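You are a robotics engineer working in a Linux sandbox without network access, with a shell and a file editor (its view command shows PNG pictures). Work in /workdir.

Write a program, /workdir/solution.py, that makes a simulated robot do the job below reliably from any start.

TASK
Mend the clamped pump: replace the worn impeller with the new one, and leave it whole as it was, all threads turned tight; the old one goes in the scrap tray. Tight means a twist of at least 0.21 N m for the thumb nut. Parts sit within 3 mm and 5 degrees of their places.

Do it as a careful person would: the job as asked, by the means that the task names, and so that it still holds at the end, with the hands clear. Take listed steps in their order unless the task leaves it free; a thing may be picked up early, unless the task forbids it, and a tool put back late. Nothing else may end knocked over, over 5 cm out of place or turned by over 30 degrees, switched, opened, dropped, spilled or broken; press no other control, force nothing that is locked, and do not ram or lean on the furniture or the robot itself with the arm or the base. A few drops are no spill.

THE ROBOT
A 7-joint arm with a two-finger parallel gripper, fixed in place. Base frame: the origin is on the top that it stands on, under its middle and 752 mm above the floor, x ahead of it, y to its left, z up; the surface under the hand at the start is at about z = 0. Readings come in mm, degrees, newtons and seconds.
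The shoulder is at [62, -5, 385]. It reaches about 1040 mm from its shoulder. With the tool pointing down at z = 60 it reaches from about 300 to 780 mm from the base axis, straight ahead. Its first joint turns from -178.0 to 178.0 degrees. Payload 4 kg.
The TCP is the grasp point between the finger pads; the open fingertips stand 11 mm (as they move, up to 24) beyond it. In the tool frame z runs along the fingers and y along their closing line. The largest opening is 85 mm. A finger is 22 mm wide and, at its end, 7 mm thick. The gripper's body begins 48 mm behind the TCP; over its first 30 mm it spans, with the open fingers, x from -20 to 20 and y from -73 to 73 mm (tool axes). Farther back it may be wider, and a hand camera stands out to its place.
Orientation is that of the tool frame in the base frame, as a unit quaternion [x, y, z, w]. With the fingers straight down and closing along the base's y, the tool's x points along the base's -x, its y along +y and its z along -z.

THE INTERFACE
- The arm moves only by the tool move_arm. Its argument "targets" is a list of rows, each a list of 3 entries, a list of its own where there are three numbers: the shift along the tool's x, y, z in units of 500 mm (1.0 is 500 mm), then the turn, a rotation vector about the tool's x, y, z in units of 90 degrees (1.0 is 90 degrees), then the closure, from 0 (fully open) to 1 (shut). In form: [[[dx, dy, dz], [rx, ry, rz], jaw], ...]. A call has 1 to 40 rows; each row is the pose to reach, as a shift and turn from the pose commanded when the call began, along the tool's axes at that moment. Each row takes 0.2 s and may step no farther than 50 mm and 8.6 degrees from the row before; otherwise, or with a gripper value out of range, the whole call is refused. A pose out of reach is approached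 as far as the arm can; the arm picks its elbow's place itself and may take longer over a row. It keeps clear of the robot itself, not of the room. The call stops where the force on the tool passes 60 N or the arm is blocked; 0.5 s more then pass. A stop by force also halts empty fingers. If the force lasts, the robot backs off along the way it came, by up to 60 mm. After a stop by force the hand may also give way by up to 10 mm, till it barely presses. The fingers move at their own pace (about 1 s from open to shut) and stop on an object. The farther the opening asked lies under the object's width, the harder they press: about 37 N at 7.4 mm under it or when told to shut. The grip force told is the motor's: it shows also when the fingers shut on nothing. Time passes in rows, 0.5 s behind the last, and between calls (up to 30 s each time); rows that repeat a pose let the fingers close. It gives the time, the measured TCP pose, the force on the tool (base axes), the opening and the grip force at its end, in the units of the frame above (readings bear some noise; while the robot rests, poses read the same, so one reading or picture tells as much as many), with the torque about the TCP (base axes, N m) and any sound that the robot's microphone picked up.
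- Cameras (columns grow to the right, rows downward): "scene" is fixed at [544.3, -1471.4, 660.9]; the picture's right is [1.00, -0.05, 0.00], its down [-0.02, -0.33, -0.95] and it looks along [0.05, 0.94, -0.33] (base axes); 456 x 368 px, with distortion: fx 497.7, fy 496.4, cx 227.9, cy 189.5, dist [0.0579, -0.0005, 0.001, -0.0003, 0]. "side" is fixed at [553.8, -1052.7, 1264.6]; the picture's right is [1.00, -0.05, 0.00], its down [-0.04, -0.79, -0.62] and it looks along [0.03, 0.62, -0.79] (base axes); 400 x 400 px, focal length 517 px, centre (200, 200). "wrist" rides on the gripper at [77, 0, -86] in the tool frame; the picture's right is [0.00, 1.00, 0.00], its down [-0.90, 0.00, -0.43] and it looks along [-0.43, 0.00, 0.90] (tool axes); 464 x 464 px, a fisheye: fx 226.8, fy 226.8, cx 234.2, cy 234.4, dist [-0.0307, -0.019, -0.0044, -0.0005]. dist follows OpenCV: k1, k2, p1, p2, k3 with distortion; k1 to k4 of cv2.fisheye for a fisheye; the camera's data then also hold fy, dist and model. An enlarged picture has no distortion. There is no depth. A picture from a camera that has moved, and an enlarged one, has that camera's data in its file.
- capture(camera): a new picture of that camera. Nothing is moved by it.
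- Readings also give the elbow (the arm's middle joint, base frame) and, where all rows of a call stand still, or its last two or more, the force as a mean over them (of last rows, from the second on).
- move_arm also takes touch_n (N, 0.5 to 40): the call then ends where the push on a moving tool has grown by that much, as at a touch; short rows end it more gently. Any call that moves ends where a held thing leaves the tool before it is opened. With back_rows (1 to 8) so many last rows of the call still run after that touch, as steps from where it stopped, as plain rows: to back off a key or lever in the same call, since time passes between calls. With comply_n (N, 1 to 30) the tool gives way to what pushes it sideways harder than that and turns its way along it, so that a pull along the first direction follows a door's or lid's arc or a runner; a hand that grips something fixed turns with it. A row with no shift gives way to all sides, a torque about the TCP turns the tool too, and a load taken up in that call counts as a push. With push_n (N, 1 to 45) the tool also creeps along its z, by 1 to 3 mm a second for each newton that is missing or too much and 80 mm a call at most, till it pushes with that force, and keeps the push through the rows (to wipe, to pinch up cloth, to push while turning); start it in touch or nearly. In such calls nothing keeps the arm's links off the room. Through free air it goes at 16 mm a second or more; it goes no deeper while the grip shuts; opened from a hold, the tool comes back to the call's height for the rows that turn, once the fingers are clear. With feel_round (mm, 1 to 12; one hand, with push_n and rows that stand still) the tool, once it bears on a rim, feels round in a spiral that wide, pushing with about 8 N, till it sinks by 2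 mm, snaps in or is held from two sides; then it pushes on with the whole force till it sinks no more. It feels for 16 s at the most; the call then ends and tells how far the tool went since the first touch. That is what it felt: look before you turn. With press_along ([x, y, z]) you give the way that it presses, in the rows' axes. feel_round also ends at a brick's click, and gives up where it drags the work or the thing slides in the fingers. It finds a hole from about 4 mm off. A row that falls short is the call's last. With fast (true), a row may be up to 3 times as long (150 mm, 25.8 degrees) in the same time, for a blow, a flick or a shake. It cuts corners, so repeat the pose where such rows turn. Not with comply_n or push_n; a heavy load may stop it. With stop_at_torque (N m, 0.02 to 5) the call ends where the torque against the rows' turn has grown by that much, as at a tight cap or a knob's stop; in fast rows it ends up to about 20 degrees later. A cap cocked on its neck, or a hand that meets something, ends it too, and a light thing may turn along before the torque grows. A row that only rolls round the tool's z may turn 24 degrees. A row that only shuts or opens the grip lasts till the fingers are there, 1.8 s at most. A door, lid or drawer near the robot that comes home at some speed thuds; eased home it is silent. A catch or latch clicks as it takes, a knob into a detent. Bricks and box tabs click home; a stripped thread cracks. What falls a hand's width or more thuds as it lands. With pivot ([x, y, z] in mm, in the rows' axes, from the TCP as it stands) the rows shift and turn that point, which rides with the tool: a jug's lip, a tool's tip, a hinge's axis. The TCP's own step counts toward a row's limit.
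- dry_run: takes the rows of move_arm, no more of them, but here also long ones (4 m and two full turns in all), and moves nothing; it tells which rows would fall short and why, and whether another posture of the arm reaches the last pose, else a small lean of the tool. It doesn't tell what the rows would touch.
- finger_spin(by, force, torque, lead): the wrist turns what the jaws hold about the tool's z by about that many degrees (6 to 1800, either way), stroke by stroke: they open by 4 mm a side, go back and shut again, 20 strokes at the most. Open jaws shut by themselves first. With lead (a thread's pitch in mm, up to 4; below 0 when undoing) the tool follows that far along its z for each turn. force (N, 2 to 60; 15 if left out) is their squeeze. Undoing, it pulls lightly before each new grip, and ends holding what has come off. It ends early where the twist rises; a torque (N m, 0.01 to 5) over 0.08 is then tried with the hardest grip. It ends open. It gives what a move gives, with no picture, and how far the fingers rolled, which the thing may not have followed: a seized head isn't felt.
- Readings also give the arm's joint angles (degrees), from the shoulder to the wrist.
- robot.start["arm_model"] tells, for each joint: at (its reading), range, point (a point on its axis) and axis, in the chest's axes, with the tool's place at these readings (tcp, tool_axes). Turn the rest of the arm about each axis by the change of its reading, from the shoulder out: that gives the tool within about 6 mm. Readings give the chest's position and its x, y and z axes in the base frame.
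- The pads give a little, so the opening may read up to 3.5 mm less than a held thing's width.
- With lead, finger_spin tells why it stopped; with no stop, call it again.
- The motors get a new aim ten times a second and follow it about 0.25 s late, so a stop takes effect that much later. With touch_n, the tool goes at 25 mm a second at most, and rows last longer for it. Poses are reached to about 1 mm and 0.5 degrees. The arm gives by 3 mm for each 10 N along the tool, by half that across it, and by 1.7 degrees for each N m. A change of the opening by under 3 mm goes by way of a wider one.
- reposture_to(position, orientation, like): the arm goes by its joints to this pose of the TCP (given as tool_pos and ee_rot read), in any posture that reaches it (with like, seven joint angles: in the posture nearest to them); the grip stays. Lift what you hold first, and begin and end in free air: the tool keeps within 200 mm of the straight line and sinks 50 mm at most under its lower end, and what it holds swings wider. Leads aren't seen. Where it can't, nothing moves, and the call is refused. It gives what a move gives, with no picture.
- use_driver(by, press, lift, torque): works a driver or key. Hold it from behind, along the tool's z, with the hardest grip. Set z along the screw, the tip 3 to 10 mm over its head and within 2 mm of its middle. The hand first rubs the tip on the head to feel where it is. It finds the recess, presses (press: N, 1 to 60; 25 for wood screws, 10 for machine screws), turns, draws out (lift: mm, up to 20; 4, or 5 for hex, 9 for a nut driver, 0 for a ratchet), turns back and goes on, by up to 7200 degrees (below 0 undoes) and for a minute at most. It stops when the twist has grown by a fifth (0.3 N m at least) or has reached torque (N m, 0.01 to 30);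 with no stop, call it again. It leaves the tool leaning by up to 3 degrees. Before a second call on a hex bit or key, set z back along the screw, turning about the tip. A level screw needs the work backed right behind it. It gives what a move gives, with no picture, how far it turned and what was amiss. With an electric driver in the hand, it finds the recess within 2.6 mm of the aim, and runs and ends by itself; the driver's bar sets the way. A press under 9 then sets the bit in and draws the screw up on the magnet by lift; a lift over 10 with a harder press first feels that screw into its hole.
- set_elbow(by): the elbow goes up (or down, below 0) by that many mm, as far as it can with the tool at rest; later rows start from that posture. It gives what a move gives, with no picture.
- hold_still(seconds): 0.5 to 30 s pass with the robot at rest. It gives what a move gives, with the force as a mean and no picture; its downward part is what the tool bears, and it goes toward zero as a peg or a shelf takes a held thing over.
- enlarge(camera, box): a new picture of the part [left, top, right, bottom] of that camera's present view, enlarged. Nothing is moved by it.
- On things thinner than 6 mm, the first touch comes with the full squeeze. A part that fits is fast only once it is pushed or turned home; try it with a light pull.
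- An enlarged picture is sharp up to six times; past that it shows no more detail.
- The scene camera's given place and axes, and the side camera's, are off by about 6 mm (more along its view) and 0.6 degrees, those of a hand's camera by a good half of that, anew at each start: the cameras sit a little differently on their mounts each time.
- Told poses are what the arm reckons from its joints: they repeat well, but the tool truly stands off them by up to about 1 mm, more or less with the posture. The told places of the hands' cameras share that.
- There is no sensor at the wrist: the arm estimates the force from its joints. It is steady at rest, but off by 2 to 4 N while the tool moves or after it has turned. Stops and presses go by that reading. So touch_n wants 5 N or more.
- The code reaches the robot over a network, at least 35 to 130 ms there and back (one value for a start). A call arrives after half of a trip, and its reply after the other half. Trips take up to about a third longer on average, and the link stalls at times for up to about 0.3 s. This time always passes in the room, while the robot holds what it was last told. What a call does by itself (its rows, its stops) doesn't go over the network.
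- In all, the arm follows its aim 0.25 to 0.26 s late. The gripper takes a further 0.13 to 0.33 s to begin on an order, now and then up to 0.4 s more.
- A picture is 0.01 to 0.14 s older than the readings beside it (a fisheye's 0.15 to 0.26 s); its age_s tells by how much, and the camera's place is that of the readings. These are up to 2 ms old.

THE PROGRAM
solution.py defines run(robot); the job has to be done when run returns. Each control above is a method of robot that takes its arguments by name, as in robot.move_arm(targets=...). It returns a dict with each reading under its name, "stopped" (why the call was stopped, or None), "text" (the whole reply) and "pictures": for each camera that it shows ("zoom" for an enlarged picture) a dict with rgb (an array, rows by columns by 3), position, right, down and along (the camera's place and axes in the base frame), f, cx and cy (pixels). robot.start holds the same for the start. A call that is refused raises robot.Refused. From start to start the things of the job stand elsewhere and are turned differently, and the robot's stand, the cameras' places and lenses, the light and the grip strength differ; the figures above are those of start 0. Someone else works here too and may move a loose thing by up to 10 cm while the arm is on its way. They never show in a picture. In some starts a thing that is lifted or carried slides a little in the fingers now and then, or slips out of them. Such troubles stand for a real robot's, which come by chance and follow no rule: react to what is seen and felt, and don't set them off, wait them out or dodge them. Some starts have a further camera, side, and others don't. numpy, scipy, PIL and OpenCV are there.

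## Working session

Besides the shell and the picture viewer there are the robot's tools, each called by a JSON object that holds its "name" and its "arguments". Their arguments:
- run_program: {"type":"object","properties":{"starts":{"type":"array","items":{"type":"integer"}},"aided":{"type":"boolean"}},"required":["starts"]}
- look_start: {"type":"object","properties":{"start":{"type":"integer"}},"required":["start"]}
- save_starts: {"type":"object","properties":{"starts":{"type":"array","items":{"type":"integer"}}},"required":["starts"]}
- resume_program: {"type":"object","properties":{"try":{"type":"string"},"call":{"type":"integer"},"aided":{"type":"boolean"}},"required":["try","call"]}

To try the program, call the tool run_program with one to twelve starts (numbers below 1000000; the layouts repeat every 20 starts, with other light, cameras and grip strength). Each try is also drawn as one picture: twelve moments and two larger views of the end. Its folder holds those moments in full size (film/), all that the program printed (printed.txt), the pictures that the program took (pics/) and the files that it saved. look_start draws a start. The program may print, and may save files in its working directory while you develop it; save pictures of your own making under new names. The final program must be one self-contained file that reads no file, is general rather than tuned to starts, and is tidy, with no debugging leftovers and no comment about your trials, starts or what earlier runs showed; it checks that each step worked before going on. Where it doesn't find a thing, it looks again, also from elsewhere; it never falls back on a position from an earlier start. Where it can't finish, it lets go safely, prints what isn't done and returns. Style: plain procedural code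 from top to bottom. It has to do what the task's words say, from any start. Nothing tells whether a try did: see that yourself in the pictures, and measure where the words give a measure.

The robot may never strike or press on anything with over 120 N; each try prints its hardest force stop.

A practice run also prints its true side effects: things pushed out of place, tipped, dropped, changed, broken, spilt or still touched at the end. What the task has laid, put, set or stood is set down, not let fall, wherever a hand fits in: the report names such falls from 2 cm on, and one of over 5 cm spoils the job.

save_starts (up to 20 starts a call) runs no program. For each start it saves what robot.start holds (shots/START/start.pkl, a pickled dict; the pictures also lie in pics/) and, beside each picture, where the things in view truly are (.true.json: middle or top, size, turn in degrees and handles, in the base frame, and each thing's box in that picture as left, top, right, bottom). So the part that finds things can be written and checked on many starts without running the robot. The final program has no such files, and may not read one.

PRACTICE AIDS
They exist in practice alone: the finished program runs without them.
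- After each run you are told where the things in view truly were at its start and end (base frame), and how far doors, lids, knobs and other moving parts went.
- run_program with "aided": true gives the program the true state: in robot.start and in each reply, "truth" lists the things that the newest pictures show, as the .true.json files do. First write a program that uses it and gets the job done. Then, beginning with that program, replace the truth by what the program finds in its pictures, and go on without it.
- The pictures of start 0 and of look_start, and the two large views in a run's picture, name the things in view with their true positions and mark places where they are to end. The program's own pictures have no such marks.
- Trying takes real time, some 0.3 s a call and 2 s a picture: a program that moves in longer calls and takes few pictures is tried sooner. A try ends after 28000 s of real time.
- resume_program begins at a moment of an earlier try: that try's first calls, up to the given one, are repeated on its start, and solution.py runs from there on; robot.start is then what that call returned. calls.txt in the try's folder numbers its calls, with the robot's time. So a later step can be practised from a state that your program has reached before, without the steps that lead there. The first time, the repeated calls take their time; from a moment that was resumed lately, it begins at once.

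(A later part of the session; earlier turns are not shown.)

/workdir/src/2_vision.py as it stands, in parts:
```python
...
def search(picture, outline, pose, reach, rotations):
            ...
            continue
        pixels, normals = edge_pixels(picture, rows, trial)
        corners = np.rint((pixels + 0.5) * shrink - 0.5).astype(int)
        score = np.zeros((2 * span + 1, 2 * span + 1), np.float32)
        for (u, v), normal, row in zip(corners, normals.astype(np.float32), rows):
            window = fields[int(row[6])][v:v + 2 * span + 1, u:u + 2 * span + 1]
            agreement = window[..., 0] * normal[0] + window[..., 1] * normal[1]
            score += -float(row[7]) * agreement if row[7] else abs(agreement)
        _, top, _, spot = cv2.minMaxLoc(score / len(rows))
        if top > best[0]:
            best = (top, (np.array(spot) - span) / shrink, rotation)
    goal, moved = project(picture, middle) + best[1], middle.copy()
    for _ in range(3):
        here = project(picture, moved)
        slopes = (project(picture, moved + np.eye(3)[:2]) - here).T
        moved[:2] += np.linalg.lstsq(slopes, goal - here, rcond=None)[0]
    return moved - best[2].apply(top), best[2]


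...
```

```bash
cd /workdir; cat src/3_scene.py src/4_motion.py
```

```text
# ---------------------------------------------------------------- finding things in wide views

def disc_mean(image, radius):
    kernel = disc(radius).astype(np.float32)
    return cv2.filter2D(image, -1, kernel / kernel.sum())


def pump_candidates(picture):
    """Poses of the cover, best first: two brass nuts a stud spacing apart with a dark lid between."""
    masks = colours(picture)
    grid = level_grid(at_height(picture["position"], COVER_TOP_Z + 13), 520, 2.0)
    brass = sample(picture, masks["brass"], grid)
    likeness = disc_mean(brass, 6) - 0.6 * disc_mean(brass, 14)
    likeness = cv2.GaussianBlur(likeness, (0, 0), 1.5)
    peaks = (likeness == ndimage.maximum_filter(likeness, 11)) & (likeness > 0.3)
    nuts, merits = grid[peaks], likeness[peaks]
    found = []
    for i, j in zip(*np.triu_indices(len(nuts), 1)):
        misfit = abs(level_distance(nuts[i], nuts[j]) - 2 * STUD_OUT)
        if misfit < 16:
            middle = at_height((nuts[i] + nuts[j]) / 2, COVER_TOP_Z)
            other = masks["mat"] | masks["paper"] | masks["brass"]
            lid = 1 - sample(picture, other, level_grid(middle, 26, 2.0)).mean()
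            pose = at_height(middle, DECK_Z), turn(bearing(nuts[i] - nuts[j]) * UP)
            if lid > 0.4:
                found.append((merits[i] + merits[j] + 2 * lid - misfit / 20, pose))
    return [pose for _, pose in sorted(found, key=lambda item: -item[0])[:3]]


def pump_heights(points):
    """How high the pump with its stand rises at these points of the bench."""
    x, y, _ = np.moveaxis((points - state["pump"][0]) @ state["pump"][1].as_matrix(), -1, 0)
    body = (np.hypot(x, y) < 48) | ((abs(x) < 68) & (abs(y) < 15))
    return np.where(body, COVER_TOP_Z + HEIGHT["nut"], 0.0)


def behind_pump(picture, points):
    eye = picture["position"]
    hidden = np.zeros(points.shape[:-1], bool)
    for z in np.arange(30.0, min(225.0, eye[2]), 10.0):
        passing = points + (eye - points) * ((z - points[..., 2:]) / (eye[2] - points[..., 2:]))
        if z > DECK_Z - 15:
            hidden |= pump_heights(passing) > 0
        else:
            hidden |= level_distance(passing, state["pump"][0]) < 45
    return hidden


def patches(picture, kind):
    """Places on the bench where a patch has the colour and about the size of this kind of thing."""
    colour, z, core, least, most = {"nut": ("brass", 10, 4, 220, 1300),
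                                    "impeller": ("brass", 8, 8, 1300, 4500),
                                    "cover": ("grey", 25, 22, 3000, 13000),
                                    "tray": ("red", 28, 25, 15000, 32000)}[kind]
    masks = colours(picture)
    masks["grey"] = ~(masks["mat"] | masks["red"] | masks["brass"])
    grid = level_grid(at_height(picture["position"], z), min(1.6 * picture["position"][2], 700), 2.0)
    mask = (sample(picture, masks[colour], grid) > 0.5) & ~behind_pump(picture, grid)
    mask = ndimage.binary_fill_holes(mask) if kind == "tray" else mask
    mask = cv2.morphologyEx(mask.astype(np.uint8), cv2.MORPH_CLOSE, disc(2))
    labels, count = ndimage.label(cv2.morphologyEx(mask, cv2.MORPH_OPEN, disc(core / 2)))
    ground = sample(picture, masks["mat"] | masks["red"], grid)
    found = []
    for label in range(1, count + 1):
        patch = labels == label
        if least < 4 * patch.sum() < most:
            around = cv2.dilate(patch.astype(np.uint8), disc(8)).astype(bool) & ~patch
            place = at_height(grid[patch].mean(0), 0)
            if ground[around].mean() > 0.25 and level_distance(place, SHOULDER) < 950:
                found.append((place, grid[patch][:, :2]))
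    return found


# ---------------------------------------------------------------- the map of free space

def carve(picture):
    """Mark as empty all space through which this camera sees the mat."""
    mat = colours(picture)["mat"].astype(np.uint8)
    mat = cv2.morphologyEx(mat, cv2.MORPH_OPEN, disc(4))
    if picture.get("model") != "fisheye":
        mat = cv2.erode(mat, disc(5))
    for layer, z in zip(state["filled"], state["layers"]):
        layer &= sample(picture, mat, state["cells"] + z * UP) < 0.9


def extent(name):
    """The radius and the height that a loose thing takes up on the bench."""
    return (RADIUS[KIND[name]], HEIGHT[KIND[name]]) if name in KIND else (105.0, 35.0)


def height_map(ignore=()):
    """How high anything may stand on each cell, leaving out the named loose things."""
    filled, cells = state["filled"], state["cells"]
    heights = filled[0] * (filled * (state["layers"][:, None, None] + 10)).max(0)
    for name, (place, _) in state["places"].items():
        if name not in ignore:
            radius, height = extent(name)
            under = level_distance(cells, place) < radius + CELL / 2
            heights[under] = np.maximum(heights[under], height)
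    stand = ((cells[..., :2] > STAND_LOW) & (cells[..., :2] < STAND_HIGH)).all(-1)
    heights[stand] = STAND_TOP
    return np.maximum(heights, pump_heights(cells)) if "pump" in state else heights


def note_place(name, pose):
    """Remember where a loose thing lies, and take it out of the map of the fixed things."""
    state["places"][name] = pose
    state["filled"][:, level_distance(state["cells"], pose[0]) < extent(name)[0] + 15] = False


def hand_clearance(pose, opening, columns):
    """The least distance from the hand, taken as a chain of balls, to these columns (x, y, top)."""
    side = opening / 2
    balls = np.array([[0, side + 4, 12, 12], [0, side + 12, -12, 16], [0, side + 22, -45, 24],
                      [50, 28, -145, 24], [0, 0, -85, 42], [0, 0, -130, 42], [0, 0, -180, 42],
                      [0, 0, -240, 45], [0, 0, -310, 62], [75, 0, -90, 22], [-38, 0, -88, 22]])
    balls = np.vstack([balls, balls[:4] * [1, -1, 1, 1]])
    offsets = (pose[0] + pose[1].apply(balls[:, :3]))[:, None] - columns
    offsets[..., 2] = np.maximum(offsets[..., 2], 0)
    return (np.linalg.norm(offsets, axis=2) - balls[:, 3:]).min(initial=100.0)


def columns_near(place, ignore):
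    heights = height_map(ignore)
    near = (heights > 12) & (level_distance(state["cells"], place) < 330)
    return state["cells"][near] + heights[near, None] * UP


def free_spot(name):
    """Bare mat near the pump, well within reach, with room for the part and the hand."""
    cells, heights = state["cells"], height_map([name])
    room = CELL * ndimage.distance_transform_edt(heights == 0) - RADIUS[KIND[name]]
    hand_room = CELL * ndimage.distance_transform_edt(heights < 70)
    out = level_distance(cells, SHOULDER)
    cost = (level_distance(cells, state["pump"][0]) + 0.5 * level_distance(cells, tool()[0])
            + 4 * np.maximum(0, 70 - room) + 4 * np.maximum(0, 150 - hand_room)
            + 3 * np.maximum(0, abs(out - 500) - 100))
    cost[(room < 30) | (hand_room < 110) | (out < 320) | (out > 690)] = np.inf
    if not np.isfinite(cost.min()):
        raise Stuck(f"there is no free place for the {name}")
    return cells[np.unravel_index(cost.argmin(), cost.shape)].copy()


# ---------------------------------------------------------------- moving the arm

def tool():
    reading = state["reading"]
    return np.array(reading["tool_pos"], float), Rotation.from_quat(reading["ee_rot"])


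def azimuth(point):
    return bearing(point - SHOULDER)


def present_twist():
    position, rotation = state["aim"]
    last_joint = state["reading"]["joint angles"][6]
    return last_joint + wrap(tilt_and_yaw(rotation, -UP)[1] - azimuth(position) - last_joint)


def wrist_distance(pose):
    return np.linalg.norm(pose[0] - HAND * pose[1].apply(UP) - SHOULDER)


def within_reach(pose):
    """The pose, leaning outward as much as the arm needs to get there."""
    for _ in range(60):
        if wrist_distance(pose) <= REACH:
            break
        pose = pose[0], turn(direction(azimuth(pose[0]) - 90.0)) * pose[1]
    return pose


def jaw_for(opening):
    return float(np.clip(1 - opening / 85.0, 0, 1))


def use(control, **arguments):
    """Run one of the robot's own motions and take the aim from where it ends."""
    state["reading"] = getattr(state["robot"], control)(**arguments)
    state["aim"] = tool()
    return state["reading"]


def has_width_of(name):
    return abs(state["reading"]["finger_gap"] - GRIP_WIDTH[KIND[name]]) < 3.0


def send(path, jaws, loaded, options):
    """One move_arm call. Rows count from the commanded pose, so that is tracked as the aim."""
    back = invert(state["aim"])
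    steps = [compose(back, pose) for pose in path]
    rows = [[(shift / 500).tolist(), (rotation.as_rotvec(degrees=True) / 90).tolist(), jaw]
            for (shift, rotation), jaw in zip(steps, jaws)]
    for before, row in zip(rows, rows[1:]):
        vector = np.array(row[1])
        if np.linalg.norm(vector - before[1]) > 2:
            row[1] = (vector * (1 - 4 / np.linalg.norm(vector))).tolist()
    reply = use("move_arm", targets=rows, **options)
    state["jaw"] = jaws[-1]
    if reply["stopped"] or "out of reach" in reply["text"]:
        return False
    shift, rotation = compose(invert(path[-1]), tool())
    trust = 0.0 if loaded else 0.35 if np.linalg.norm(shift) < 2.0 else 0.9
    state["aim"] = compose(path[-1], (trust * shift, turn(trust * rotation.as_rotvec(degrees=True))))
    return True


def follow(path, jaws=None, loaded=False, **options):
    """Go through the poses; tell whether the last was reached. Loaded: the hand bears on something."""
    jaws = jaws or [state["jaw"]] * len(path)
    for first in range(0, len(path), 40):
        arrived = send(path[first:first + 40], jaws[first:first + 40], loaded, options)
        if state["held"] and not arrived and "force" not in (state["reading"]["stopped"] or ""):
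            send([state["aim"]] * 3, [1.0] * 3, True, {})
        if state["held"] and state["reading"]["finger_gap"] < 4.0:
            state["held"] = None
            raise Slipped
        if not arrived:
            return False
    return True


def line(start, end, step):
    vector = (end[1] * start[1].inv()).as_rotvec(degrees=True)
    count = int(max(np.linalg.norm(end[0] - start[0]) / step, np.linalg.norm(vector) / 7.5)) + 1
    return [(start[0] + share * (end[0] - start[0]), turn(share * vector) * start[1])
            for share in np.arange(1, count + 1) / count]


def raised(pose, by):
    return pose[0] + by * UP, pose[1]


def move(pose, step=20.0):
    if not follow(line(state["aim"], pose, step)):
        raise Stuck("the arm was stopped on its way")


def rest(loaded=False):
    follow([state["aim"]], loaded=loaded)


def set_jaw(jaw):
    follow([state["aim"]], [jaw], loaded=True)


def settle(pose):
    """Go to a pose nearby and nudge the hand until it stands there closely."""
    move(pose)
    for _ in range(5):
        if level_distance(tool()[0], pose[0]) < 0.4:
            break
        move(pose)


def lower(pose, force, past=3.0, near=1.0):
    """Go down to a little past the pose, unless something bears first; the height left over it."""
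    for _ in range(4):
        before = tool()[0][2]
        start = at_height(pose[0], state["aim"][0][2]), pose[1]
        through = follow(line(start, raised(pose, -past), 3.0), loaded=True, touch_n=force)
        left = tool()[0][2] - pose[0][2]
        if through or left < near or before - tool()[0][2] < 0.7:
            break
    return left


def rise(by, step=10.0):
    move(within_reach(raised(state["aim"], by)), step)


def lift_elbow():
    """Bring the elbow back over the arm if it has wandered to one side."""
    elbow = np.array(state["reading"]["elbow"]) - SHOULDER
    sideways = elbow @ direction(azimuth(tool()[0]) + 90.0)
    if abs(sideways) > 120 + 1.2 * abs(present_twist()):
        use("set_elbow", by=300)


def travel(goal):
    """Go to a pose in an arc about the robot, just high enough over what stands on the way."""
    start = state["aim"]
    shares = np.linspace(0, 1, 41)
    sweep = wrap(azimuth(goal[0])) - wrap(azimuth(start[0]))
    angles = azimuth(start[0]) + shares * sweep
    radii = np.interp(shares, [0, 1], level_distance([start[0], goal[0]], SHOULDER))
    points = at_height(SHOULDER, 0) + radii[:, None] * direction(angles)

    heights = height_map().astype(np.float32)
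    hang = GRIP_Z[KIND[state["held"]]] + 4 if state["held"] else FINGERTIP
    needed = np.maximum(cv2.dilate(heights, disc(8)) + hang, cv2.dilate(heights, disc(12)) - 60) + 18
    index = np.rint((points[:, :2] + MAP_HALF) / CELL).astype(int)
    z = np.maximum(needed[index[:, 0], index[:, 1]], hang + 55)
    z[0], z[-1] = max(z[0], start[0][2]), max(z[-1], goal[0][2])
    z = np.minimum(np.maximum.accumulate(z), np.maximum.accumulate(z[::-1])[::-1])

    (tilt_from, heading), (tilt_to, goal_heading) = [tilt_and_yaw(p[1], -UP) for p in (start, goal)]
    swing = wrap(goal_heading - azimuth(goal[0])) - present_twist() + sweep
    corners = np.vstack([start[0], points + z[:, None] * UP, goal[0]])
    progress = np.concatenate([[0], shares, [1]])
    effort = np.maximum(np.linalg.norm(np.diff(corners, axis=0), axis=1) / (30 if state["held"] else 42),
                        np.diff(progress) * (abs(swing) + np.linalg.norm(tilt_to - tilt_from)) / 7.0)
    effort = np.concatenate([[0], np.cumsum(effort + 1e-6)])
    path = [start]
    for done in np.linspace(0, effort[-1], int(effort[-1]) + 2)[1:]:
        share = np.interp(done, effort, progress)
        position = np.array([np.interp(done, effort, column) for column in corners.T])
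        rotation = turn(tilt_from + share * (tilt_to - tilt_from)) * facing(heading + share * swing)
        path += line(path[-1], within_reach((position, rotation)), 45.0)
    if not follow(path[1:]):
        raise Stuck("the arm was stopped on its way")


def take_posture():
    """Bring the arm into its plain posture: elbow on top, hand down, camera on the far side."""
    angle, out, z = azimuth(tool()[0]), 440.0, 430.0
    position = at_height(SHOULDER, z) + out * direction(angle)
    up = z + HAND - SHOULDER[2]
    span = np.hypot(out, up)
    elbow = np.degrees(np.arccos((span ** 2 - UPPER_ARM ** 2 - FOREARM ** 2) / (2 * UPPER_ARM * FOREARM)))
    shoulder = np.degrees(np.arctan2(out, up) - np.arcsin(FOREARM * np.sin(np.radians(elbow)) / span))
    try:
        use("reposture_to", position=position.tolist(), orientation=facing(angle).as_quat().tolist(),
            like=[float(joint) for joint in (angle, shoulder, 0, elbow, 0, 180 - shoulder - elbow, 0)])
    except state["robot"].Refused:
        travel((position, facing(angle)))
        use("set_elbow", by=300)


# ---------------------------------------------------------------- looking with the hand camera

def labelled(picture):
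    return dict(picture, tool=tool(), gap=state["reading"]["finger_gap"])


def wide_view():
    picture = labelled(state["robot"].capture(camera="wrist")["pictures"]["wrist"])
    picture = remounted(picture, state["mount_error"])
    carve(picture)
    return picture


def raw_close_up(kind, pose, margin):
    """An enlarged picture, with the camera's data as told, of where a part of this kind would be."""
    first = state["first_picture"]
    shift, rotation = compose(tool(), invert(first["tool"]))
    camera = dict(first, position=shift + rotation.apply(first["position"]),
                  **{axis: rotation.apply(first[axis]) for axis in ("right", "down", "along")})
    camera = remounted(camera, state["mount_error"])
    pixels = project(camera, pose[0] + pose[1].apply(OUTLINE[kind][:, :3]))
    size = min(first["rgb"].shape[:2])
    half = np.ptp(pixels, axis=0).max() / 2 + margin * pixels_per_mm(camera, pose[0])
    half = np.clip(half, size / 12, size / 4)
    middle = np.clip((pixels.min(0) + pixels.max(0)) / 2, half, size - half)
    box = [int(value) for value in (*(middle - half), *(middle + half))]
    return labelled(state["robot"].enlarge(camera="wrist", box=box)["pictures"]["zoom"])


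def close_up(kind, pose, margin=8.0):
    return remounted(raw_close_up(kind, pose, margin), state["mount_error"])


def viewpoint(place, z, twist=0.0, back=CAMERA_OUT):
    """A hand pose at this height that has the camera about over the place."""
    heading = azimuth(place) + twist
    position = at_height(place, z) - back * direction(heading)
    farthest = np.sqrt(REACH ** 2 - (z + HAND - SHOULDER[2]) ** 2) - 15
    out = np.clip(level_distance(position, SHOULDER), 310, farthest)
    return at_height(SHOULDER, z) + out * direction(azimuth(position)), facing(heading)


def yawed(rotation, kind):
    """The rotation turned about its own axis through all yaws in which the part looks different."""
    yaws = {"cover": np.arange(-90, 90, 3), "impeller": np.arange(-30, 30, 6)}.get(kind, [0])
    return [rotation * turn(yaw * UP) for yaw in yaws]


def fit_upright(picture, kind, guess, reach):
    """The pose of a part that stands upright near the guess and at its height, or None."""
    pose = search(picture, OUTLINE[kind], guess, reach, yawed(guess[1], kind))
    loose, quality = refine(picture, OUTLINE[kind], pose, np.array([3, 3, 0.5, 0.2, 0.2, 5]))
    if quality < 0.55 or abs(loose[0][2] - guess[0][2]) > 5 or tilt_angle(loose[1]) > 4:
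        return None
    eye, top = picture["position"], OUTLINE[kind][:, 2].max() * UP
    ray = loose[0] + loose[1].apply(top) - eye
    place = eye + ray * (guess[0][2] + top[2] - eye[2]) / ray[2] - top
    return place, turn(tilt_and_yaw(loose[1])[1] * UP)


def calibrate(pictures, pose):
    """Fit the camera's mounting error and the cover's pose to views of the cover from several sides."""
    doubt = np.concatenate([[3, 3, 4, 0.4, 0.4, 0.4], [20, 20, 5],
                            np.tile([0.2, 0.2, 0.2, 0.05, 0.05, 0.05], len(pictures))])

    def unpacked(change):
        change = change * doubt
        views = [remounted(picture, change[:6] + own)
                 for picture, own in zip(pictures, change[9:].reshape(-1, 6))]
        return views, (pose[0] + [change[6], change[7], 0], turn(change[8] * UP) * pose[1])

    def residuals(change):
        views, cover = unpacked(change)
        errors = [softened(edge_errors(view, found, cover), scale) for view, found in zip(views, edges)]
        return np.concatenate([np.concatenate(errors) * scale / 0.25, change])

    edges = []
    for picture in pictures:
        near = [pose[1] * turn(yaw * UP) for yaw in np.arange(-6, 7, 2)]
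        seen = search(picture, OUTLINE["cover"], pose, 20, near)
        seen, quality = refine(picture, OUTLINE["cover"], seen, np.array([4, 4, 4, 1, 1, 3]))
        if quality < 0.5:
            return False
        edges.append(find_edges(picture, OUTLINE["cover"], seen, 0.5))
    change = np.zeros(len(doubt))
    for scale in (10.0, 0.25):
        change = least_squares(residuals, change, max_nfev=12).x
    state["mount_error"], state["pump"] = (change * doubt)[:6], unpacked(change)[1]
    return abs(change[9:]).max() < 8
```

```bash
cd /workdir; cat src/5_handle.py src/6_job.py; cat dev/build.sh dev/trace.py
```

```text
def sight_pump():
    """The cover's rough pose if the hand camera sees it from here."""
    for guess in pump_candidates(wide_view()):
        picture = close_up("cover", guess, 20)
        near = [guess[1] * turn(yaw * UP) for yaw in np.arange(-12, 13, 3)]
        pose = search(picture, OUTLINE["cover"], guess, 15, near)
        pose, quality = refine(picture, OUTLINE["cover"], pose, np.array([4, 4, 2, 0.3, 0.3, 3]))
        if quality > 0.5:
            return at_height(pose[0], DECK_Z), turn(tilt_and_yaw(pose[1])[1] * UP)
    return None


def find_pump():
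    """Find the pump, then measure it and the hand camera's mounting from several sides."""
    pose = sight_pump()
    take_posture()
    home = azimuth(tool()[0])
    for swing in (0, 30, -30, 60, -60, 100, -100, 140, -140):
        if pose is None and abs(home + swing) < 165:
            travel(viewpoint(SHOULDER + 560 * direction(home + swing), 400.0))
            rest()
            pose = sight_pump()
        if pose is not None:
            state["pump"], pictures = pose, []
            for z, twist, back in ((370, 0, 77), (315, 95, 0), (265, 0, 77), (255, -95, 0)):
                travel(viewpoint(pose[0], z, twist + swing / 10, back))
                rest()
                wide_view()
                pictures.append(raw_close_up("cover", pose, 12))
            if calibrate(pictures, pose):
                return
            pose = None
    raise Stuck("the pump was not found")


def stud(name):
    """The foot of this nut's stud."""
    side = 1 if name == "first nut" else -1
    return state["pump"][0] + state["pump"][1].apply([side * STUD_OUT, 0, 0])


# ---------------------------------------------------------------- loose things on the bench

def tray_in(picture):
    """The pose of the tray's floor if all of the tray shows in this wide view."""
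    for _, points in patches(picture, "tray"):
        middle, (length, width), angle = cv2.minAreaRect(points.astype(np.float32))
        if width > length:
            length, width, angle = width, length, angle + 90
        if 150 < length < 185 and 120 < width < 155:
            return at_height(middle, 4.0), turn(angle * UP)
    return None


def part_in(picture, name):
    """The pose of a part that shows in this wide view: the likeliest patch that proves to be it."""
    kind, known = KIND[name], state["places"]
    last = known.get(name, (tool()[0], turn(0 * UP)))
    others = [pose[0] for other, pose in known.items() if other != name and KIND.get(other) == kind]
    places = [place for place, _ in patches(picture, kind)
              if all(level_distance(place, other) > 22 for other in others)]
    for place in sorted(places, key=lambda place: level_distance(place, last[0]))[:3]:
        guess = place, last[1]
        pose = fit_upright(close_up(kind, guess, 25), kind, guess, 25)
        if pose is not None:
            return pose
    return None


def look_for(name):
    """Find a loose thing: from here, then from over where it was, then from all round the pump."""
    last = state["places"].get(name, state["pump"])[0]
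    views = [viewpoint(last, 300.0, twist) for twist in (0, 100, -100)]
    views += [viewpoint(state["pump"][0] + 230 * direction(azimuth(state["pump"][0]) + angle), 320.0, twist)
              for angle, twist in ((70, 70), (-70, -70), (-130, -60), (130, 60))]
    for view in [None] + views:
        if view is not None:
            travel(view)
        rest()
        picture = wide_view()
        pose = tray_in(picture) if name == "tray" else part_in(picture, name)
        if pose is not None:
            note_place(name, pose)
            return pose
    raise Stuck(f"the {name} was not found")


def best_hand(point, headings, opening, ignore, leans=(0,)):
    """The pose of the hand at this point that has room and reach with the least lean and twist."""
    columns = columns_near(point, ignore)
    best, best_merit = None, -np.inf
    for heading in headings:
        twist = abs(wrap(heading - azimuth(point)))
        for lean in leans:
            pose = point + 11 * abs(np.sin(np.radians(lean))) * UP, facing(heading, lean)
            pose = pose[0] - FINGERTIP * pose[1].apply(UP), pose[1]
            if twist <= MAX_TWIST and wrist_distance(raised(pose, 40)) <= REACH:
                room = hand_clearance(pose, opening, columns)
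                merit = min(room, 30) + 4 * min(room, 10) - 0.08 * twist - abs(lean) - 20 * (lean != 0)
                if merit > best_merit:
                    best, best_merit = pose, merit
    if best is None:
        raise Stuck("a part lies out of reach")
    return best


def grasp_for(name, pose):
    kind = KIND[name]
    yaw = tilt_and_yaw(pose[1])[1]
    headings = [yaw + 90, yaw - 90] if kind == "cover" else azimuth(pose[0]) + np.arange(-120, 121, 15)
    return best_hand(pose[0] + (GRIP_Z[kind] - FINGERTIP) * UP, headings, GRIP_WIDTH[kind] + 18,
                     [name, "tray"], (0, 8, -8, 14, -14, 20, -20, 26, -26, 33, 40))


def take_hold(name, pose):
    """Shut the fingers on the part that is at this pose; open them again if it isn't between them."""
    set_jaw(1.0)
    if not has_width_of(name):
        rest(loaded=True)
    if not has_width_of(name):
        set_jaw(jaw_for(max(GRIP_WIDTH[KIND[name]], state["reading"]["finger_gap"]) + 18))
        return False
    state["held"], state["grip"] = name, compose(invert(tool()), pose)
    state["places"].pop(name, None)
    return True


def let_go(room=14.0):
    state["held"] = None
    set_jaw(jaw_for(state["reading"]["finger_gap"] + room))


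def pick_up(name):
    """Grip a part on the bench, having looked at it from just above; tell whether the hand is upright."""
    kind = KIND[name]
    pose = state["places"].get(name) or look_for(name)
    for _ in range(8):
        state["jaw"] = jaw_for(GRIP_WIDTH[kind] + 18)
        hover = raised(grasp_for(name, pose), 55)
        travel(hover)
        lift_elbow()
        rest()
        seen = fit_upright(close_up(kind, pose, 18), kind, pose, 18)
        if seen is None:
            pose = look_for(name)
            continue
        pose = seen
        note_place(name, pose)
        grasp = grasp_for(name, pose)
        if level_distance(grasp[0], hover[0]) > 8 or (grasp[1] * hover[1].inv()).magnitude() > 0.3:
            continue
        move(raised(grasp, 22))
        if lower(grasp, 10, past=0) < 2.0 and take_hold(name, pose):
            rise(15, 5.0)
            return tilt_angle(grasp[1]) > 177
        rise(50)
    raise Stuck(f"the {name} could not be gripped")


def check_grip():
    """Measure how the held part now sits in the fingers; tell whether it could be made out."""
    kind = KIND[state["held"]]
    rest()
    outline, guess = OUTLINE[kind], compose(tool(), state["grip"])
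    picture = close_up(kind, guess)
    pose = search(picture, outline, guess, 6, yawed(guess[1], kind) if kind != "cover" else [guess[1]])
    pose, quality = refine(picture, outline, pose, np.array([3, 3, 3, 4, 4, 4]))
    if quality < 0.7:
        for pivot in (8, -8, 16, -16, 25, -25):
            tipped = turn(pivot * tool()[1].apply([0, 1, 0])) * guess[1]
            trial = search(picture, outline, guess, 10, yawed(tipped, kind) if kind != "cover" else [tipped])
            trial = refine(picture, outline, trial, np.array([4, 4, 4, 5, 5, 5]), (2.0, 1.2, 0.8, 0.5))
            pose, quality = max((pose, quality), trial, key=lambda result: result[1])
    if quality < 0.5:
        return False
    state["grip"] = compose(invert(tool()), pose)
    return True


def hand_for(place, heading):
    """The pose of the hand, with about this heading, that stands the held part upright at the place."""
    rotation = facing(heading)
    rotation = turn(-tilt_of((rotation * state["grip"][1]).apply(UP))) * rotation
    return place - rotation.apply(state["grip"][0]), rotation


def aligned_hand(pose, period):
    """The least twisted pose of the hand that puts the held part at a pose that repeats by period."""
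    ahead = azimuth(pose[0])
    yaw = tilt_and_yaw(hand_for(pose[0], ahead)[1] * state["grip"][1])[1]
    return hand_for(pose[0], ahead + wrap(tilt_and_yaw(pose[1])[1] - yaw, period))


def set_down(place, heading):
    """From over the place, stand the held part there and let go, if it comes to bear at that height."""
    name = state["held"]
    check_grip()
    hand = hand_for(place, heading)
    move(within_reach(raised(hand, 45)))
    if lower(hand, 7, past=6, near=2) > 4.5:
        rise(30)
        return False
    yaw = tilt_and_yaw(compose(tool(), state["grip"])[1])[1]
    let_go()
    note_place(name, (place, turn(yaw * UP)))
    rise(45, 15.0)
    return True


def park(name):
    """Stand the held part on a free spot of the mat."""
    for attempt in range(4):
        spot = free_spot(name)
        travel(raised(hand_for(spot, azimuth(spot)), 60))
        lift_elbow()
        if set_down(spot, azimuth(spot)):
            return
        state["places"][f"obstacle {attempt}"] = spot, turn(0 * UP)
    raise Stuck(f"the {name} could not be set down")


def fetch(name):
    """End up holding the part with the hand upright, moving it to a better place first if need be."""
    for _ in range(3):
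        if state["held"] == name or pick_up(name):
            return
        park(name)
    raise Stuck(f"the {name} could not be gripped from above")


# ---------------------------------------------------------------- taking the pump apart

def spiral(pose, axis, angle, climb):
    """Poses that turn the hand about a vertical axis and lift it by climb on the way."""
    upright = tilt_angle(pose[1]) > 179.9 and level_distance(pose[0], axis) < 0.01
    count = int(abs(angle) / (22.0 if upright else 8.0)) + 1
    turns = [(share, turn(share * angle * UP)) for share in np.arange(1, count + 1) / count]
    return [(axis + spin.apply(pose[0] - axis) + share * climb * UP, spin * pose[1]) for share, spin in turns]


def roll(angle, first_jaw, end):
    """Set the fingers, roll the hand about its own axis by the angle, and go on to the end pose."""
    start = state["aim"]
    count = int(abs(angle) / 23.0) + 1
    path = [(start[0], start[1] * turn(-share * angle * UP)) for share in np.arange(count + 1) / count]
    path += line(path[-1], end, 10.0)
    if not follow(path, [first_jaw] * len(path), loaded=first_jaw == 1.0):
        raise Stuck("the hand was stopped while turning a nut")


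def nut_hand(name, z, twist):
    """The pose of the hand on a nut whose foot is at this height of its stud."""
    return at_height(stud(name), z + GRIP_Z["nut"]), facing(azimuth(stud(name)) + twist)


def draw_off(name, clear_z):
    """Lift the held part gently until its foot is at this height."""
    for _ in range(4):
        goal = raised(state["aim"], clear_z - compose(tool(), state["grip"])[0][2])
        if follow(line(state["aim"], goal, 5.0), touch_n=25):
            return
    raise Stuck(f"the {name} does not come off")


def unscrew(name):
    """Turn a nut off its stud, pulling lightly after each stroke to feel whether it is free."""
    z, opened = COVER_TOP_Z, jaw_for(GRIP_WIDTH["nut"] + 11)
    state["jaw"] = opened
    hand = nut_hand(name, z, -STROKE / 2)
    travel(raised(hand, 35))
    settle(raised(hand, 18))
    if lower(hand, 10, past=0) > 2.0:
        raise Stuck(f"the fingers do not fit round the {name}")
    for _ in range(16):
        z += PITCH * STROKE / 360
        hand = nut_hand(name, z, STROKE / 2)
        roll(STROKE, 1.0, raised(hand, 4))
        if not has_width_of(name):
            raise Slipped
        if tool()[0][2] - hand[0][2] > 2.4:
            state["held"] = name
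            state["grip"] = compose(invert(hand), (at_height(stud(name), z), turn(0 * UP)))
            draw_off(name, STUD_TOP_Z + 12)
            return
        follow([hand], loaded=True)
        roll(-STROKE, opened, nut_hand(name, z, -STROKE / 2))
    raise Stuck(f"the {name} does not come off its thread")


def lift_off(name, pose, heading):
    """Grip the cover or the impeller where it sits on the pump and lift it clear of the studs."""
    kind = KIND[name]
    state["jaw"] = jaw_for(GRIP_WIDTH[kind] + 16)
    hand = pose[0] + GRIP_Z[kind] * UP, facing(heading)
    travel((at_height(hand[0], 265), hand[1]))
    lift_elbow()
    settle(raised(hand, 18))
    if lower(hand, 10, past=0) > 2.0 or not take_hold(name, pose):
        raise Stuck(f"the {name} could not be gripped on the pump")
    draw_off(name, STUD_TOP_Z + 10 if kind == "cover" else SHAFT_TOP_Z + 8)


def remove_nut(name):
    unscrew(name)
    park(name)


def remove_cover(name):
    pump = state["pump"]
    ahead = azimuth(pump[0])
    lift_off(name, pump, ahead + wrap(tilt_and_yaw(pump[1])[1] + 90 - ahead, 180))
    park(name)


def measure_shaft():
    """Look straight down into the worn impeller's bore to learn how the hexagonal shaft is turned."""
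    pump = state["pump"]
    state["jaw"] = jaw_for(50)
    for twist in (0, 50, -50):
        travel(viewpoint(pump[0], 262, twist, 65))
        rest()
        pose = fit_upright(close_up("seal", pump, 5), "impeller", pump, 5)
        if pose is not None:
            state["shaft"] = pump[0], pose[1]
            return
    raise Stuck("the worn impeller was not seen on its shaft")


def tray_is_at(picture, tray):
    inside = level_grid(31 * UP, 1.0, 0.05) * [72, 57, 1]
    points = tray[0] + inside @ tray[1].as_matrix().T
    masks = colours(picture)
    return sample(picture, masks["mat"], points).mean() < 0.01 < sample(picture, masks["red"], points).mean()


def scrap(name):
    """Stand the held part in the tray, toward its far side if the tray is close to the robot."""
    tray = state["places"]["tray"]
    for _ in range(5):
        spots = tray[0] + tray[1].apply([[x, y, 0] for x in (0, -15, 15, -30, 30) for y in (0, -16, 16)])
        place = max(spots, key=lambda spot: min(level_distance(spot, SHOULDER), 310)
                    - max(level_distance(spot, SHOULDER), 680) + min(level_distance(spot, state["pump"][0]), 170))
        hand = best_hand(place + (GRIP_Z[KIND[name]] - FINGERTIP) * UP, azimuth(place) + np.arange(-90, 91, 15),
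                         35, ["tray"], (0, 4, 8, 12, 16, 22, 30))
        travel(raised(hand, 60))
        lift_elbow()
        rest()
        if tray_is_at(wide_view(), tray) and lower(hand, 7, past=8, near=2) < 16:
            let_go()
            note_place(name, (place, turn(0 * UP)))
            rise(60, 15.0)
            return
        rise(50)
        tray = look_for("tray")
    raise Stuck(f"the {name} could not be put in the tray")


def remove_impeller(name):
    measure_shaft()
    lift_off(name, state["shaft"], azimuth(state["shaft"][0]))
    scrap(name)


# ---------------------------------------------------------------- putting it together

def nudges():
    """Level offsets to try in turn when a part doesn't go on."""
    return [0 * UP] * 2 + [size * direction(angle) for size in (1.1, 2.2) for angle in (0, 180, 90, 270)]


def slide_on(name, hand_at, top_z, seat_z, force):
    """Lower the held part over shaft or studs until its foot is at seat_z. hand_at gives the hand there."""
    travel(raised(hand_at(), STUD_TOP_Z + 25 - seat_z))
    lift_elbow()
    move(raised(hand_at(), top_z + 9 - seat_z))
    for nudge in nudges():
        check_grip()
        hand = hand_at()
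        hand = hand[0] + hand[1].apply(nudge), hand[1]
        settle(raised(hand, top_z + 4 - seat_z))
        if abs(lower(hand, force, past=5, near=1.5)) < 2.0:
            return
        move(raised(hand, top_z + 7 - seat_z), 5.0)
    raise Stuck(f"the {name} does not go on")


def sits_at(kind, pose):
    """Whether the camera sees a part of this kind seated at the pose."""
    rest()
    seen = fit_upright(close_up(kind, pose), kind, pose, 6)
    return seen is not None and level_distance(seen[0], pose[0]) < 1.2


def fit_impeller(name):
    fetch(name)
    slide_on(name, lambda: aligned_hand(state["shaft"], 60), SHAFT_TOP_Z, DECK_Z, 15)
    let_go()
    rise(40)
    if not sits_at("impeller", state["shaft"]):
        raise Stuck("the new impeller is not seated")


def fit_cover(name):
    fetch(name)
    slide_on(name, lambda: aligned_hand(state["pump"], 180), STUD_TOP_Z, DECK_Z, 15)
    let_go()
    rise(35)
    if not sits_at("cover", state["pump"]):
        raise Stuck("the cover is not seated")


def fit_nut(name):
    fetch(name)
    axis, opened = at_height(stud(name), THREAD_Z), jaw_for(GRIP_WIDTH["nut"] + 11)
    slide_on(name, lambda: hand_for(axis, azimuth(axis) + STROKE / 2), STUD_TOP_Z, THREAD_Z, 10)
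    pressed = raised(state["aim"], -1.5)
    follow([pressed] + spiral(pressed, axis, -STROKE, -PITCH * STROKE / 360), loaded=True)
    state["held"] = None
    z = THREAD_Z - PITCH * STROKE / 360
    while z - PITCH * STROKE / 360 > COVER_TOP_Z + 0.3:
        roll(STROKE, opened, nut_hand(name, z, STROKE / 2))
        z -= PITCH * STROKE / 360
        hand = nut_hand(name, z, -STROKE / 2)
        roll(-STROKE, 1.0, raised(hand, 3))
        follow([hand], loaded=True)
    roll(STROKE / 2, opened, nut_hand(name, z, 0))
    for _ in range(3):
        reply = use("finger_spin", by=720, lead=PITCH, force=15, torque=TIGHT_TORQUE)
        if reply["stopped"]:
            break
    state["jaw"] = opened
    rise(30)
    sits_at("nut", (at_height(axis, COVER_TOP_Z), turn(0 * UP)))


# ---------------------------------------------------------------- the job

def begin(robot):
    state.clear()
    state.update(robot=robot, reading=robot.start, jaw=0.0, held=None, places={}, mount_error=np.zeros(6),
                 cells=level_grid(0 * UP, MAP_HALF, CELL), layers=np.arange(0.0, TALLEST, 20.0))
    state["aim"] = tool()
    state["first_picture"] = labelled(robot.start["pictures"]["wrist"])
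    state["filled"] = np.ones((len(state["layers"]), *state["cells"].shape[:2]), bool)
    for picture in robot.start["pictures"].values():
        carve(picture)


def run(robot):
    begin(robot)
    find_pump()
    look_for("new impeller")
    look_for("tray")
    remove_nut("first nut")
    remove_nut("second nut")
    remove_cover("cover")
    remove_impeller("worn impeller")
    fit_impeller("new impeller")
    fit_cover("cover")
    fit_nut("first nut")
    fit_nut("second nut")
# build.sh [final | extra-file]
cd /workdir; cat src/[0-9]*.py > solution.py
if [ "$1" != final ]; then cat dev/trace.py $1 >> solution.py; fi
python3 -c "import runpy; runpy.run_path('/workdir/solution.py')"


# ==== development tracing
import pickle as _pk, time as _time, sys as _sys
np.set_printoptions(precision=2, suppress=True, linewidth=200)
_T = {'n': 0, 'depth': 0, 't0': _time.time(), 'truth': None, 'fits': []}
def _fmt(v):
    if isinstance(v, Rotation):
        up = UP if v.apply(UP)[2] > 0 else -UP
        t, y = tilt_and_yaw(v, up); return f"<{'u' if up[2]>0 else 'd'} {y:.1f} t{t[0]:.1f},{t[1]:.1f}>"
    if isinstance(v, dict): return f"pic{v.get('n','')}"
    if isinstance(v, np.ndarray): return '[' + ' '.join(f'{x:.1f}' for x in v.ravel()) + ']' if v.size < 8 else 'arr'
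    if isinstance(v, (tuple, list)): return '(' + ' '.join(_fmt(x) for x in v) + ')' if len(v) < 5 else f'list{len(v)}'
    if isinstance(v, (float, np.floating)): return f'{v:.2f}'
    return 'fn' if callable(v) else str(v)
def _wrapf(name, enter=False, save=False):
    if name not in globals(): return
    f = globals()[name]
    def g(*a, **k):
        if save:
            _pk.dump({k_: v for k_, v in state.items() if k_ != 'robot'}, open(f"state_{_T['n']}.pkl", 'wb'))
        if enter: print(f"> {name} {_fmt(a)} #{_T['n']} t={state['reading']['t']} real={_time.time()-_T['t0']:.0f}")
        try: r = f(*a, **k)
        except Exception as e:
            if enter: print(f"! {name} {type(e).__name__} {e}")
            raise
        if r is not None: print(f"= {name} {_fmt(a) if not enter else ''} -> {_fmt(r)}")
        if name == 'check_grip':
            print('= grip', _fmt(state['grip']), 'part', _fmt(compose(tool(), state['grip'])), _truth(state['held']))
        if name == 'calibrate': print('= mount', state['mount_error'], _fmt(state['pump']))
        return r
    globals()[name] = g
def _truth(name):
    return [(t['name'], t['centre'], t['yaw'], t.get('tilt')) for t in _T['truth'] or [] if name and name.split()[-1] in t['name'] and 'centre' in t]
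class _Robot:
    def __init__(s, r): s.r = r; s.start = r.start; s.Refused = r.Refused
    def __getattr__(s, n):
        def g(**k):
            r = getattr(s.r, n)(**k); _T['n'] += 1
            if r.get('pictures'):
                _T['truth'] = r.get('truth')
                for p in r['pictures'].values(): p['n'] = _T['n']
            if 'tool_pos' in r:
                extra = [l for l in r['text'].split('\n') if not l.startswith(('t:', 'tool_pos', 'ee_rot', 'ft_force', 'wrist_t', 'finger_gap', 'gripper_f', 'joint', 'chest', 'elbow', 'mean force'))]
                extra = ' | '.join(extra).replace("the force on the tool changed by as much as was asked; the commanded pose now lies on the row's line, as far along as the tool got", 'touch')
                print(f"   #{_T['n']} {n[:6]}{len(k.get('targets', []))} t={r['t']} {_fmt((np.array(r['tool_pos']), Rotation.from_quat(r['ee_rot'])))} F{_fmt(np.array(r['ft_force']))} Tz{r['wrist_torque'][2]} g{r['finger_gap']}/{r['gripper_force']:.0f} q{np.round(r['joint angles']).astype(int).tolist()} ez{r['elbow'][2]:.0f} {extra}")
            return r
        return g
def _install():
    for n in ('find_pump remove_nut remove_cover remove_impeller fit_impeller fit_cover fit_nut recover tighten turn_upright').split(): _wrapf(n, True, True)
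    for n in ('look_for pick_up park unscrew lift_off scrap slide_on set_down draw_off start_thread run_down give_up').split(): _wrapf(n, True)
    for n in ('sight_pump calibrate fit_upright check_grip lower sits_at free_spot tray_in tray_is_at take_hold').split(): _wrapf(n)
    f = refine
    def g(picture, outline, pose, *a, **k):
        r = f(picture, outline, pose, *a, **k)
        kind = ([n for n, o in OUTLINE.items() if o is outline] + ['?'])[0]
        print(f"  . refine pic{picture.get('n')} {kind} {_fmt(r)}")
        _pk.dump((picture, kind, pose, r, _sys._getframe(1).f_code.co_name, _T['truth']), open(f"fit_{picture.get('n', 0):04d}.pkl", 'wb'))
        return r
    globals()['refine'] = g
_run = run
def run(robot):
    _install()
    try: _run(_Robot(robot))
    finally: print('real time', round(_time.time() - _T['t0']), '\n' + ' ' * 3000)
def _resume(robot, file, n):
    _install(); _T['n'] = n
    state.update(_pk.load(open(file, 'rb'))); state['robot'] = _Robot(robot)
```

```bash
cd /workdir; python3 - <<'E'
p='src/2_vision.py'; s=open(p).read()
s=s.replace("""        _, top, _, spot = cv2.minMaxLoc(score / len(rows))
        if top > best[0]:
            best = (top, (np""","""        _, peak, _, spot = cv2.minMaxLoc(score / len(rows))
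        if peak > best[0]:
            best = (peak, (np""")
open(p,'w').write(s)
E
bash dev/build.sh; python3 -m pyflakes solution.py 2>&1 | head; cat dev/util.py; cat dev/t1.py; cat dev/out.sh; ls
```

```text
python3.13: No module named pyflakes
import json, glob, pickle, numpy as np, cv2, sys
sys.path.insert(0,'/workdir'); sys.path.insert(0,'/workdir/dev')
from scipy.spatial.transform import Rotation as Rot
np.set_printoptions(precision=2, suppress=True, linewidth=170)
def load(f):
    f=f[:-4] if f.endswith('.png') else f
    p=json.load(open(f+'.json'))
    for k in ('position','right','down','along','dist'):
        if k in p: p[k]=np.array(p[k],float)
    p['rgb']=cv2.imread(f+'.png')[...,::-1].copy()
    return p
def corr(p,e):
    R=np.stack([p['right'],p['down'],p['along']],1)
    q=dict(p); q['position']=p['position']+R@e[:3]
    R=R@Rot.from_rotvec(e[3:6],degrees=True).as_matrix()
    q['right'],q['down'],q['along']=R.T
    return q
def grid(ims,ncol,out,g=1.0):
    ims=[(np.dstack([i]*3) if i.ndim==2 else i) for i in ims]
    h=max(i.shape[0] for i in ims); w=max(i.shape[1] for i in ims)
    ims=[np.pad(i,((0,h-i.shape[0]),(0,w-i.shape[1]),(0,0))) for i in ims]
    while len(ims)%ncol: ims.append(ims[0]*0)
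    im=np.vstack([np.hstack(ims[i:i+ncol]) for i in range(0,len(ims),ncol)])
    im=(255*(np.clip(im,0,255)/255.)**g).astype(np.uint8)
    cv2.imwrite(out,im[...,::-1])
def src(*names):
    g={}
    exec(''.join(open(f).read() for f in sorted(glob.glob('/workdir/src/[0-9]*.py')) if not names or f.split('/')[-1][0] in names),g)
    return g
def addtool(p,gap):
    Rc=np.stack([p['right'],p['down'],p['along']],1)
    a=np.radians(25.44); M=np.array([[0,1,0],[-np.cos(a),0,-np.sin(a)],[-np.sin(a),0,np.cos(a)]]).T
    R=Rot.from_matrix(Rc@M.T); p['tool']=(p['position']-R.apply([77.3,0,-85.5]),R); p['gap']=gap
    return p
def overlay(g,p,kind,pose,txt=''):
    im=(255*(p['rgb']/255.)**.75).astype(np.uint8)
    rows=g['visible_edges'](p,g['OUTLINE'][kind],pose)
    if len(rows):
      for u,v in g['edge_pixels'](p,rows,pose)[0]: cv2.circle(im,(int(round(u*8)),int(round(v*8))),7,(255,0,255),-1,cv2.LINE_AA,3)
    cv2.putText(im,txt,(3,14),0,0.5,(255,255,0),1)
    return im
from util import *
import time
g=src('1','2'); globals().update(g)
e=np.load('/tmp/e1.npy'); c=np.array([483.9,-181.6,0])
def L(r,i,gap): return remounted(addtool(load('/workdir/runs/%s_start1/pics/%03d_zoom'%(r,i)),gap),e)
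ims=[]
rng=np.random.default_rng(0)
for r,i,gap,kind,pos,yaw in [('003',37,27.6,'nut',None,0),('004',55,27.6,'nut',None,0),('006',86,27.6,'nut',None,0),('004',63,42,'nut',[430,-350,0],0),('003',22,43,'nut',[522.2,-219.6,204],0),
   ('006',106,10,'cover',None,-45),('006',114,43,'cover',[340,-130,0],-45),('006',121,60,'impeller',c+172*UP,-45),('006',136,60,'impeller',c+172*UP,-45),('006',142,19.5,'impeller',c+172*UP,-45),('006',146,19.5,'impeller',None,-45),('006',154,43,'impeller',[283,71,4],-45)]:
    p=L(r,i,gap)
    pos=p['tool'][0]-GRIP_Z[kind]*UP if pos is None else np.array(pos,float)
    t=time.time()
    s=search(p,OUTLINE[kind],(pos+[3,-3,0],turn(0*UP)),10,{'nut':[0],'cover':np.arange(-90,90,3),'impeller':np.arange(-60,0,6)}[kind])
    t1=time.time()
    a,q=refine(p,OUTLINE[kind],s,np.array([3,3,.01,.01,.01,5]))
    b,q2=refine(p,OUTLINE[kind],s,np.array([3,3,3,5,5,5]))
    print(i,kind,'fix',a[0]-pos,round(tilt_and_yaw(a[1])[1],1),round(q,2),'free',b[0]-pos,tilt_and_yaw(b[1])[0][:2],round(tilt_and_yaw(b[1])[1],1),round(q2,2),round(t1-t,2),round(time.time()-t1,2))
    ims.append(overlay(g,p,kind,b,str(i)))
grid(ims,4,'/tmp/a.png')
D=${1:-$(ls -d /workdir/runs/* | tail -1)}
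sed 's/tool_pos: //; s/ee_rot: //; s/ft_force/F/; s/wrist_torque/T/; s/finger_gap/gap/; s/gripper_force/gf/; s/joint angles/q/; s/| mean force: [^|]*//; s/the force on the tool changed by as much as was asked.*/touch/' $D/printed.txt
dev
pics
runs
shots
solution.py
src
start0
```

{"name": "run_program", "arguments": {"starts": [1,15], "aided": true}}

```text
start 1: the program crashed; ended at 396 s after 188 calls; force stops 0; side effects: none; picture: runs/008_start1/film.png
truly, at the start (base frame, mm): new impeller middle [676.0, -303.0, 12.0], turned -18.0 degrees; strainer cover middle [484.0, -180.0, 196.0], turned -45.0 degrees; thumb nut middle [446.0, -142.0, 212.0], turned -45.0 degrees; thumb nut middle [523.0, -219.0, 212.0], turned -45.0 degrees; scrap tray top [283.0, 71.0, 4.0], turned -45.0 degrees; submersible pump middle [533.0, 277.0, 140.0], turned -41.0 degrees
truly, at the end (base frame, mm): new impeller middle [511.0, -399.0, 12.0], turned -33.0 degrees; strainer cover middle [529.0, 51.0, 24.0], turned -84.0 degrees; thumb nut middle [330.0, -298.0, 8.0], turned -145.0 degrees; thumb nut middle [400.0, -369.0, 8.0], turned -129.0 degrees; worn impeller middle [320.0, 56.0, 16.0], turned -10.0 degrees; scrap tray top [283.0, 71.0, 4.0], turned -45.0 degrees
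                                                                                                                                                                                                                                                                                                                                                                                                                                                                                                                                                                                                                                                                                                                                                                                                                                                                                                                                                                                                                                                                                                                                                                                                                                                                                                                                                                                                                                                                                                                                                                                                                                                                                                                                                                        
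Traceback (most recent call last):
  File "solution.py", line 1301, in run
    try: _run(_Robot(robot))
         ~~~~^^^^^^^^^^^^^^^
  File "solution.py", line 1234, in run
    fit_impeller("new impeller")
    ~~~~~~~~~~~~^^^^^^^^^^^^^^^^
  File "solution.py", line 1260, in g
    try: r = f(*a, **k)
             ~^^^^^^^^^
  File "solution.py", line 1171, in fit_impeller
    fetch(name)
    ~~~~~^^^^^^
  File "solution.py", line 1004, in fetch
    raise Stuck(f"the {name} could not be gripped from above")
<run_path>.Stuck: the new impeller could not be gripped from above

start 15: the program crashed; ended at 391 s after 192 calls; force stops 0; side effects: none; picture: runs/008_start15/film.png
truly, at the start (base frame, mm): new impeller middle [654.0, -497.0, 12.0], turned 128.0 degrees; strainer cover middle [590.0, -216.0, 196.0], turned -45.0 degrees; thumb nut middle [552.0, -177.0, 212.0], turned -45.0 degrees; thumb nut middle [629.0, -254.0, 212.0], turned -45.0 degrees; scrap tray top [389.0, 35.0, 4.0], turned -45.0 degrees
truly, at the end (base frame, mm): new impeller middle [380.0, -221.0, 12.0], turned 134.0 degrees; strainer cover middle [660.0, 10.0, 24.0], turned -89.0 degrees; thumb nut middle [420.0, -321.0, 8.0], turned -142.0 degrees; thumb nut middle [490.0, -391.0, 8.0], turned -142.0 degrees; worn impeller middle [393.0, 31.0, 16.0], turned -18.0 degrees; scrap tray top [389.0, 35.0, 4.0], turned -45.0 degrees; scrap tray middle [389.0, 35.0, 18.0], turned -45.0 degrees
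                                                                                                                                                                                                                                                                                                                                                                                                                                                                                                                                                                                                                                                                                                                                                                                                                                                                                                                                                                                                                                                                                                                                                                                                                                                                                                                                                                                                                                                                                                                                                                                                                                                                                                                                                                        
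Traceback (most recent call last):
  File "solution.py", line 1301, in run
    try: _run(_Robot(robot))
         ~~~~^^^^^^^^^^^^^^^
  File "solution.py", line 1234, in run
    fit_impeller("new impeller")
    ~~~~~~~~~~~~^^^^^^^^^^^^^^^^
  File "solution.py", line 1260, in g
    try: r = f(*a, **k)
             ~^^^^^^^^^
  File "solution.py", line 1171, in fit_impeller
    fetch(name)
    ~~~~~^^^^^^
  File "solution.py", line 1004, in fetch
    raise Stuck(f"the {name} could not be gripped from above")
<run_path>.Stuck: the new impeller could not be gripped from above
```

```bash
ls /workdir/runs
```

```text
002_start0
003_start1
004_start1
005_start1
006_start1
007_start1
007_start15
008_start1
008_start15
```

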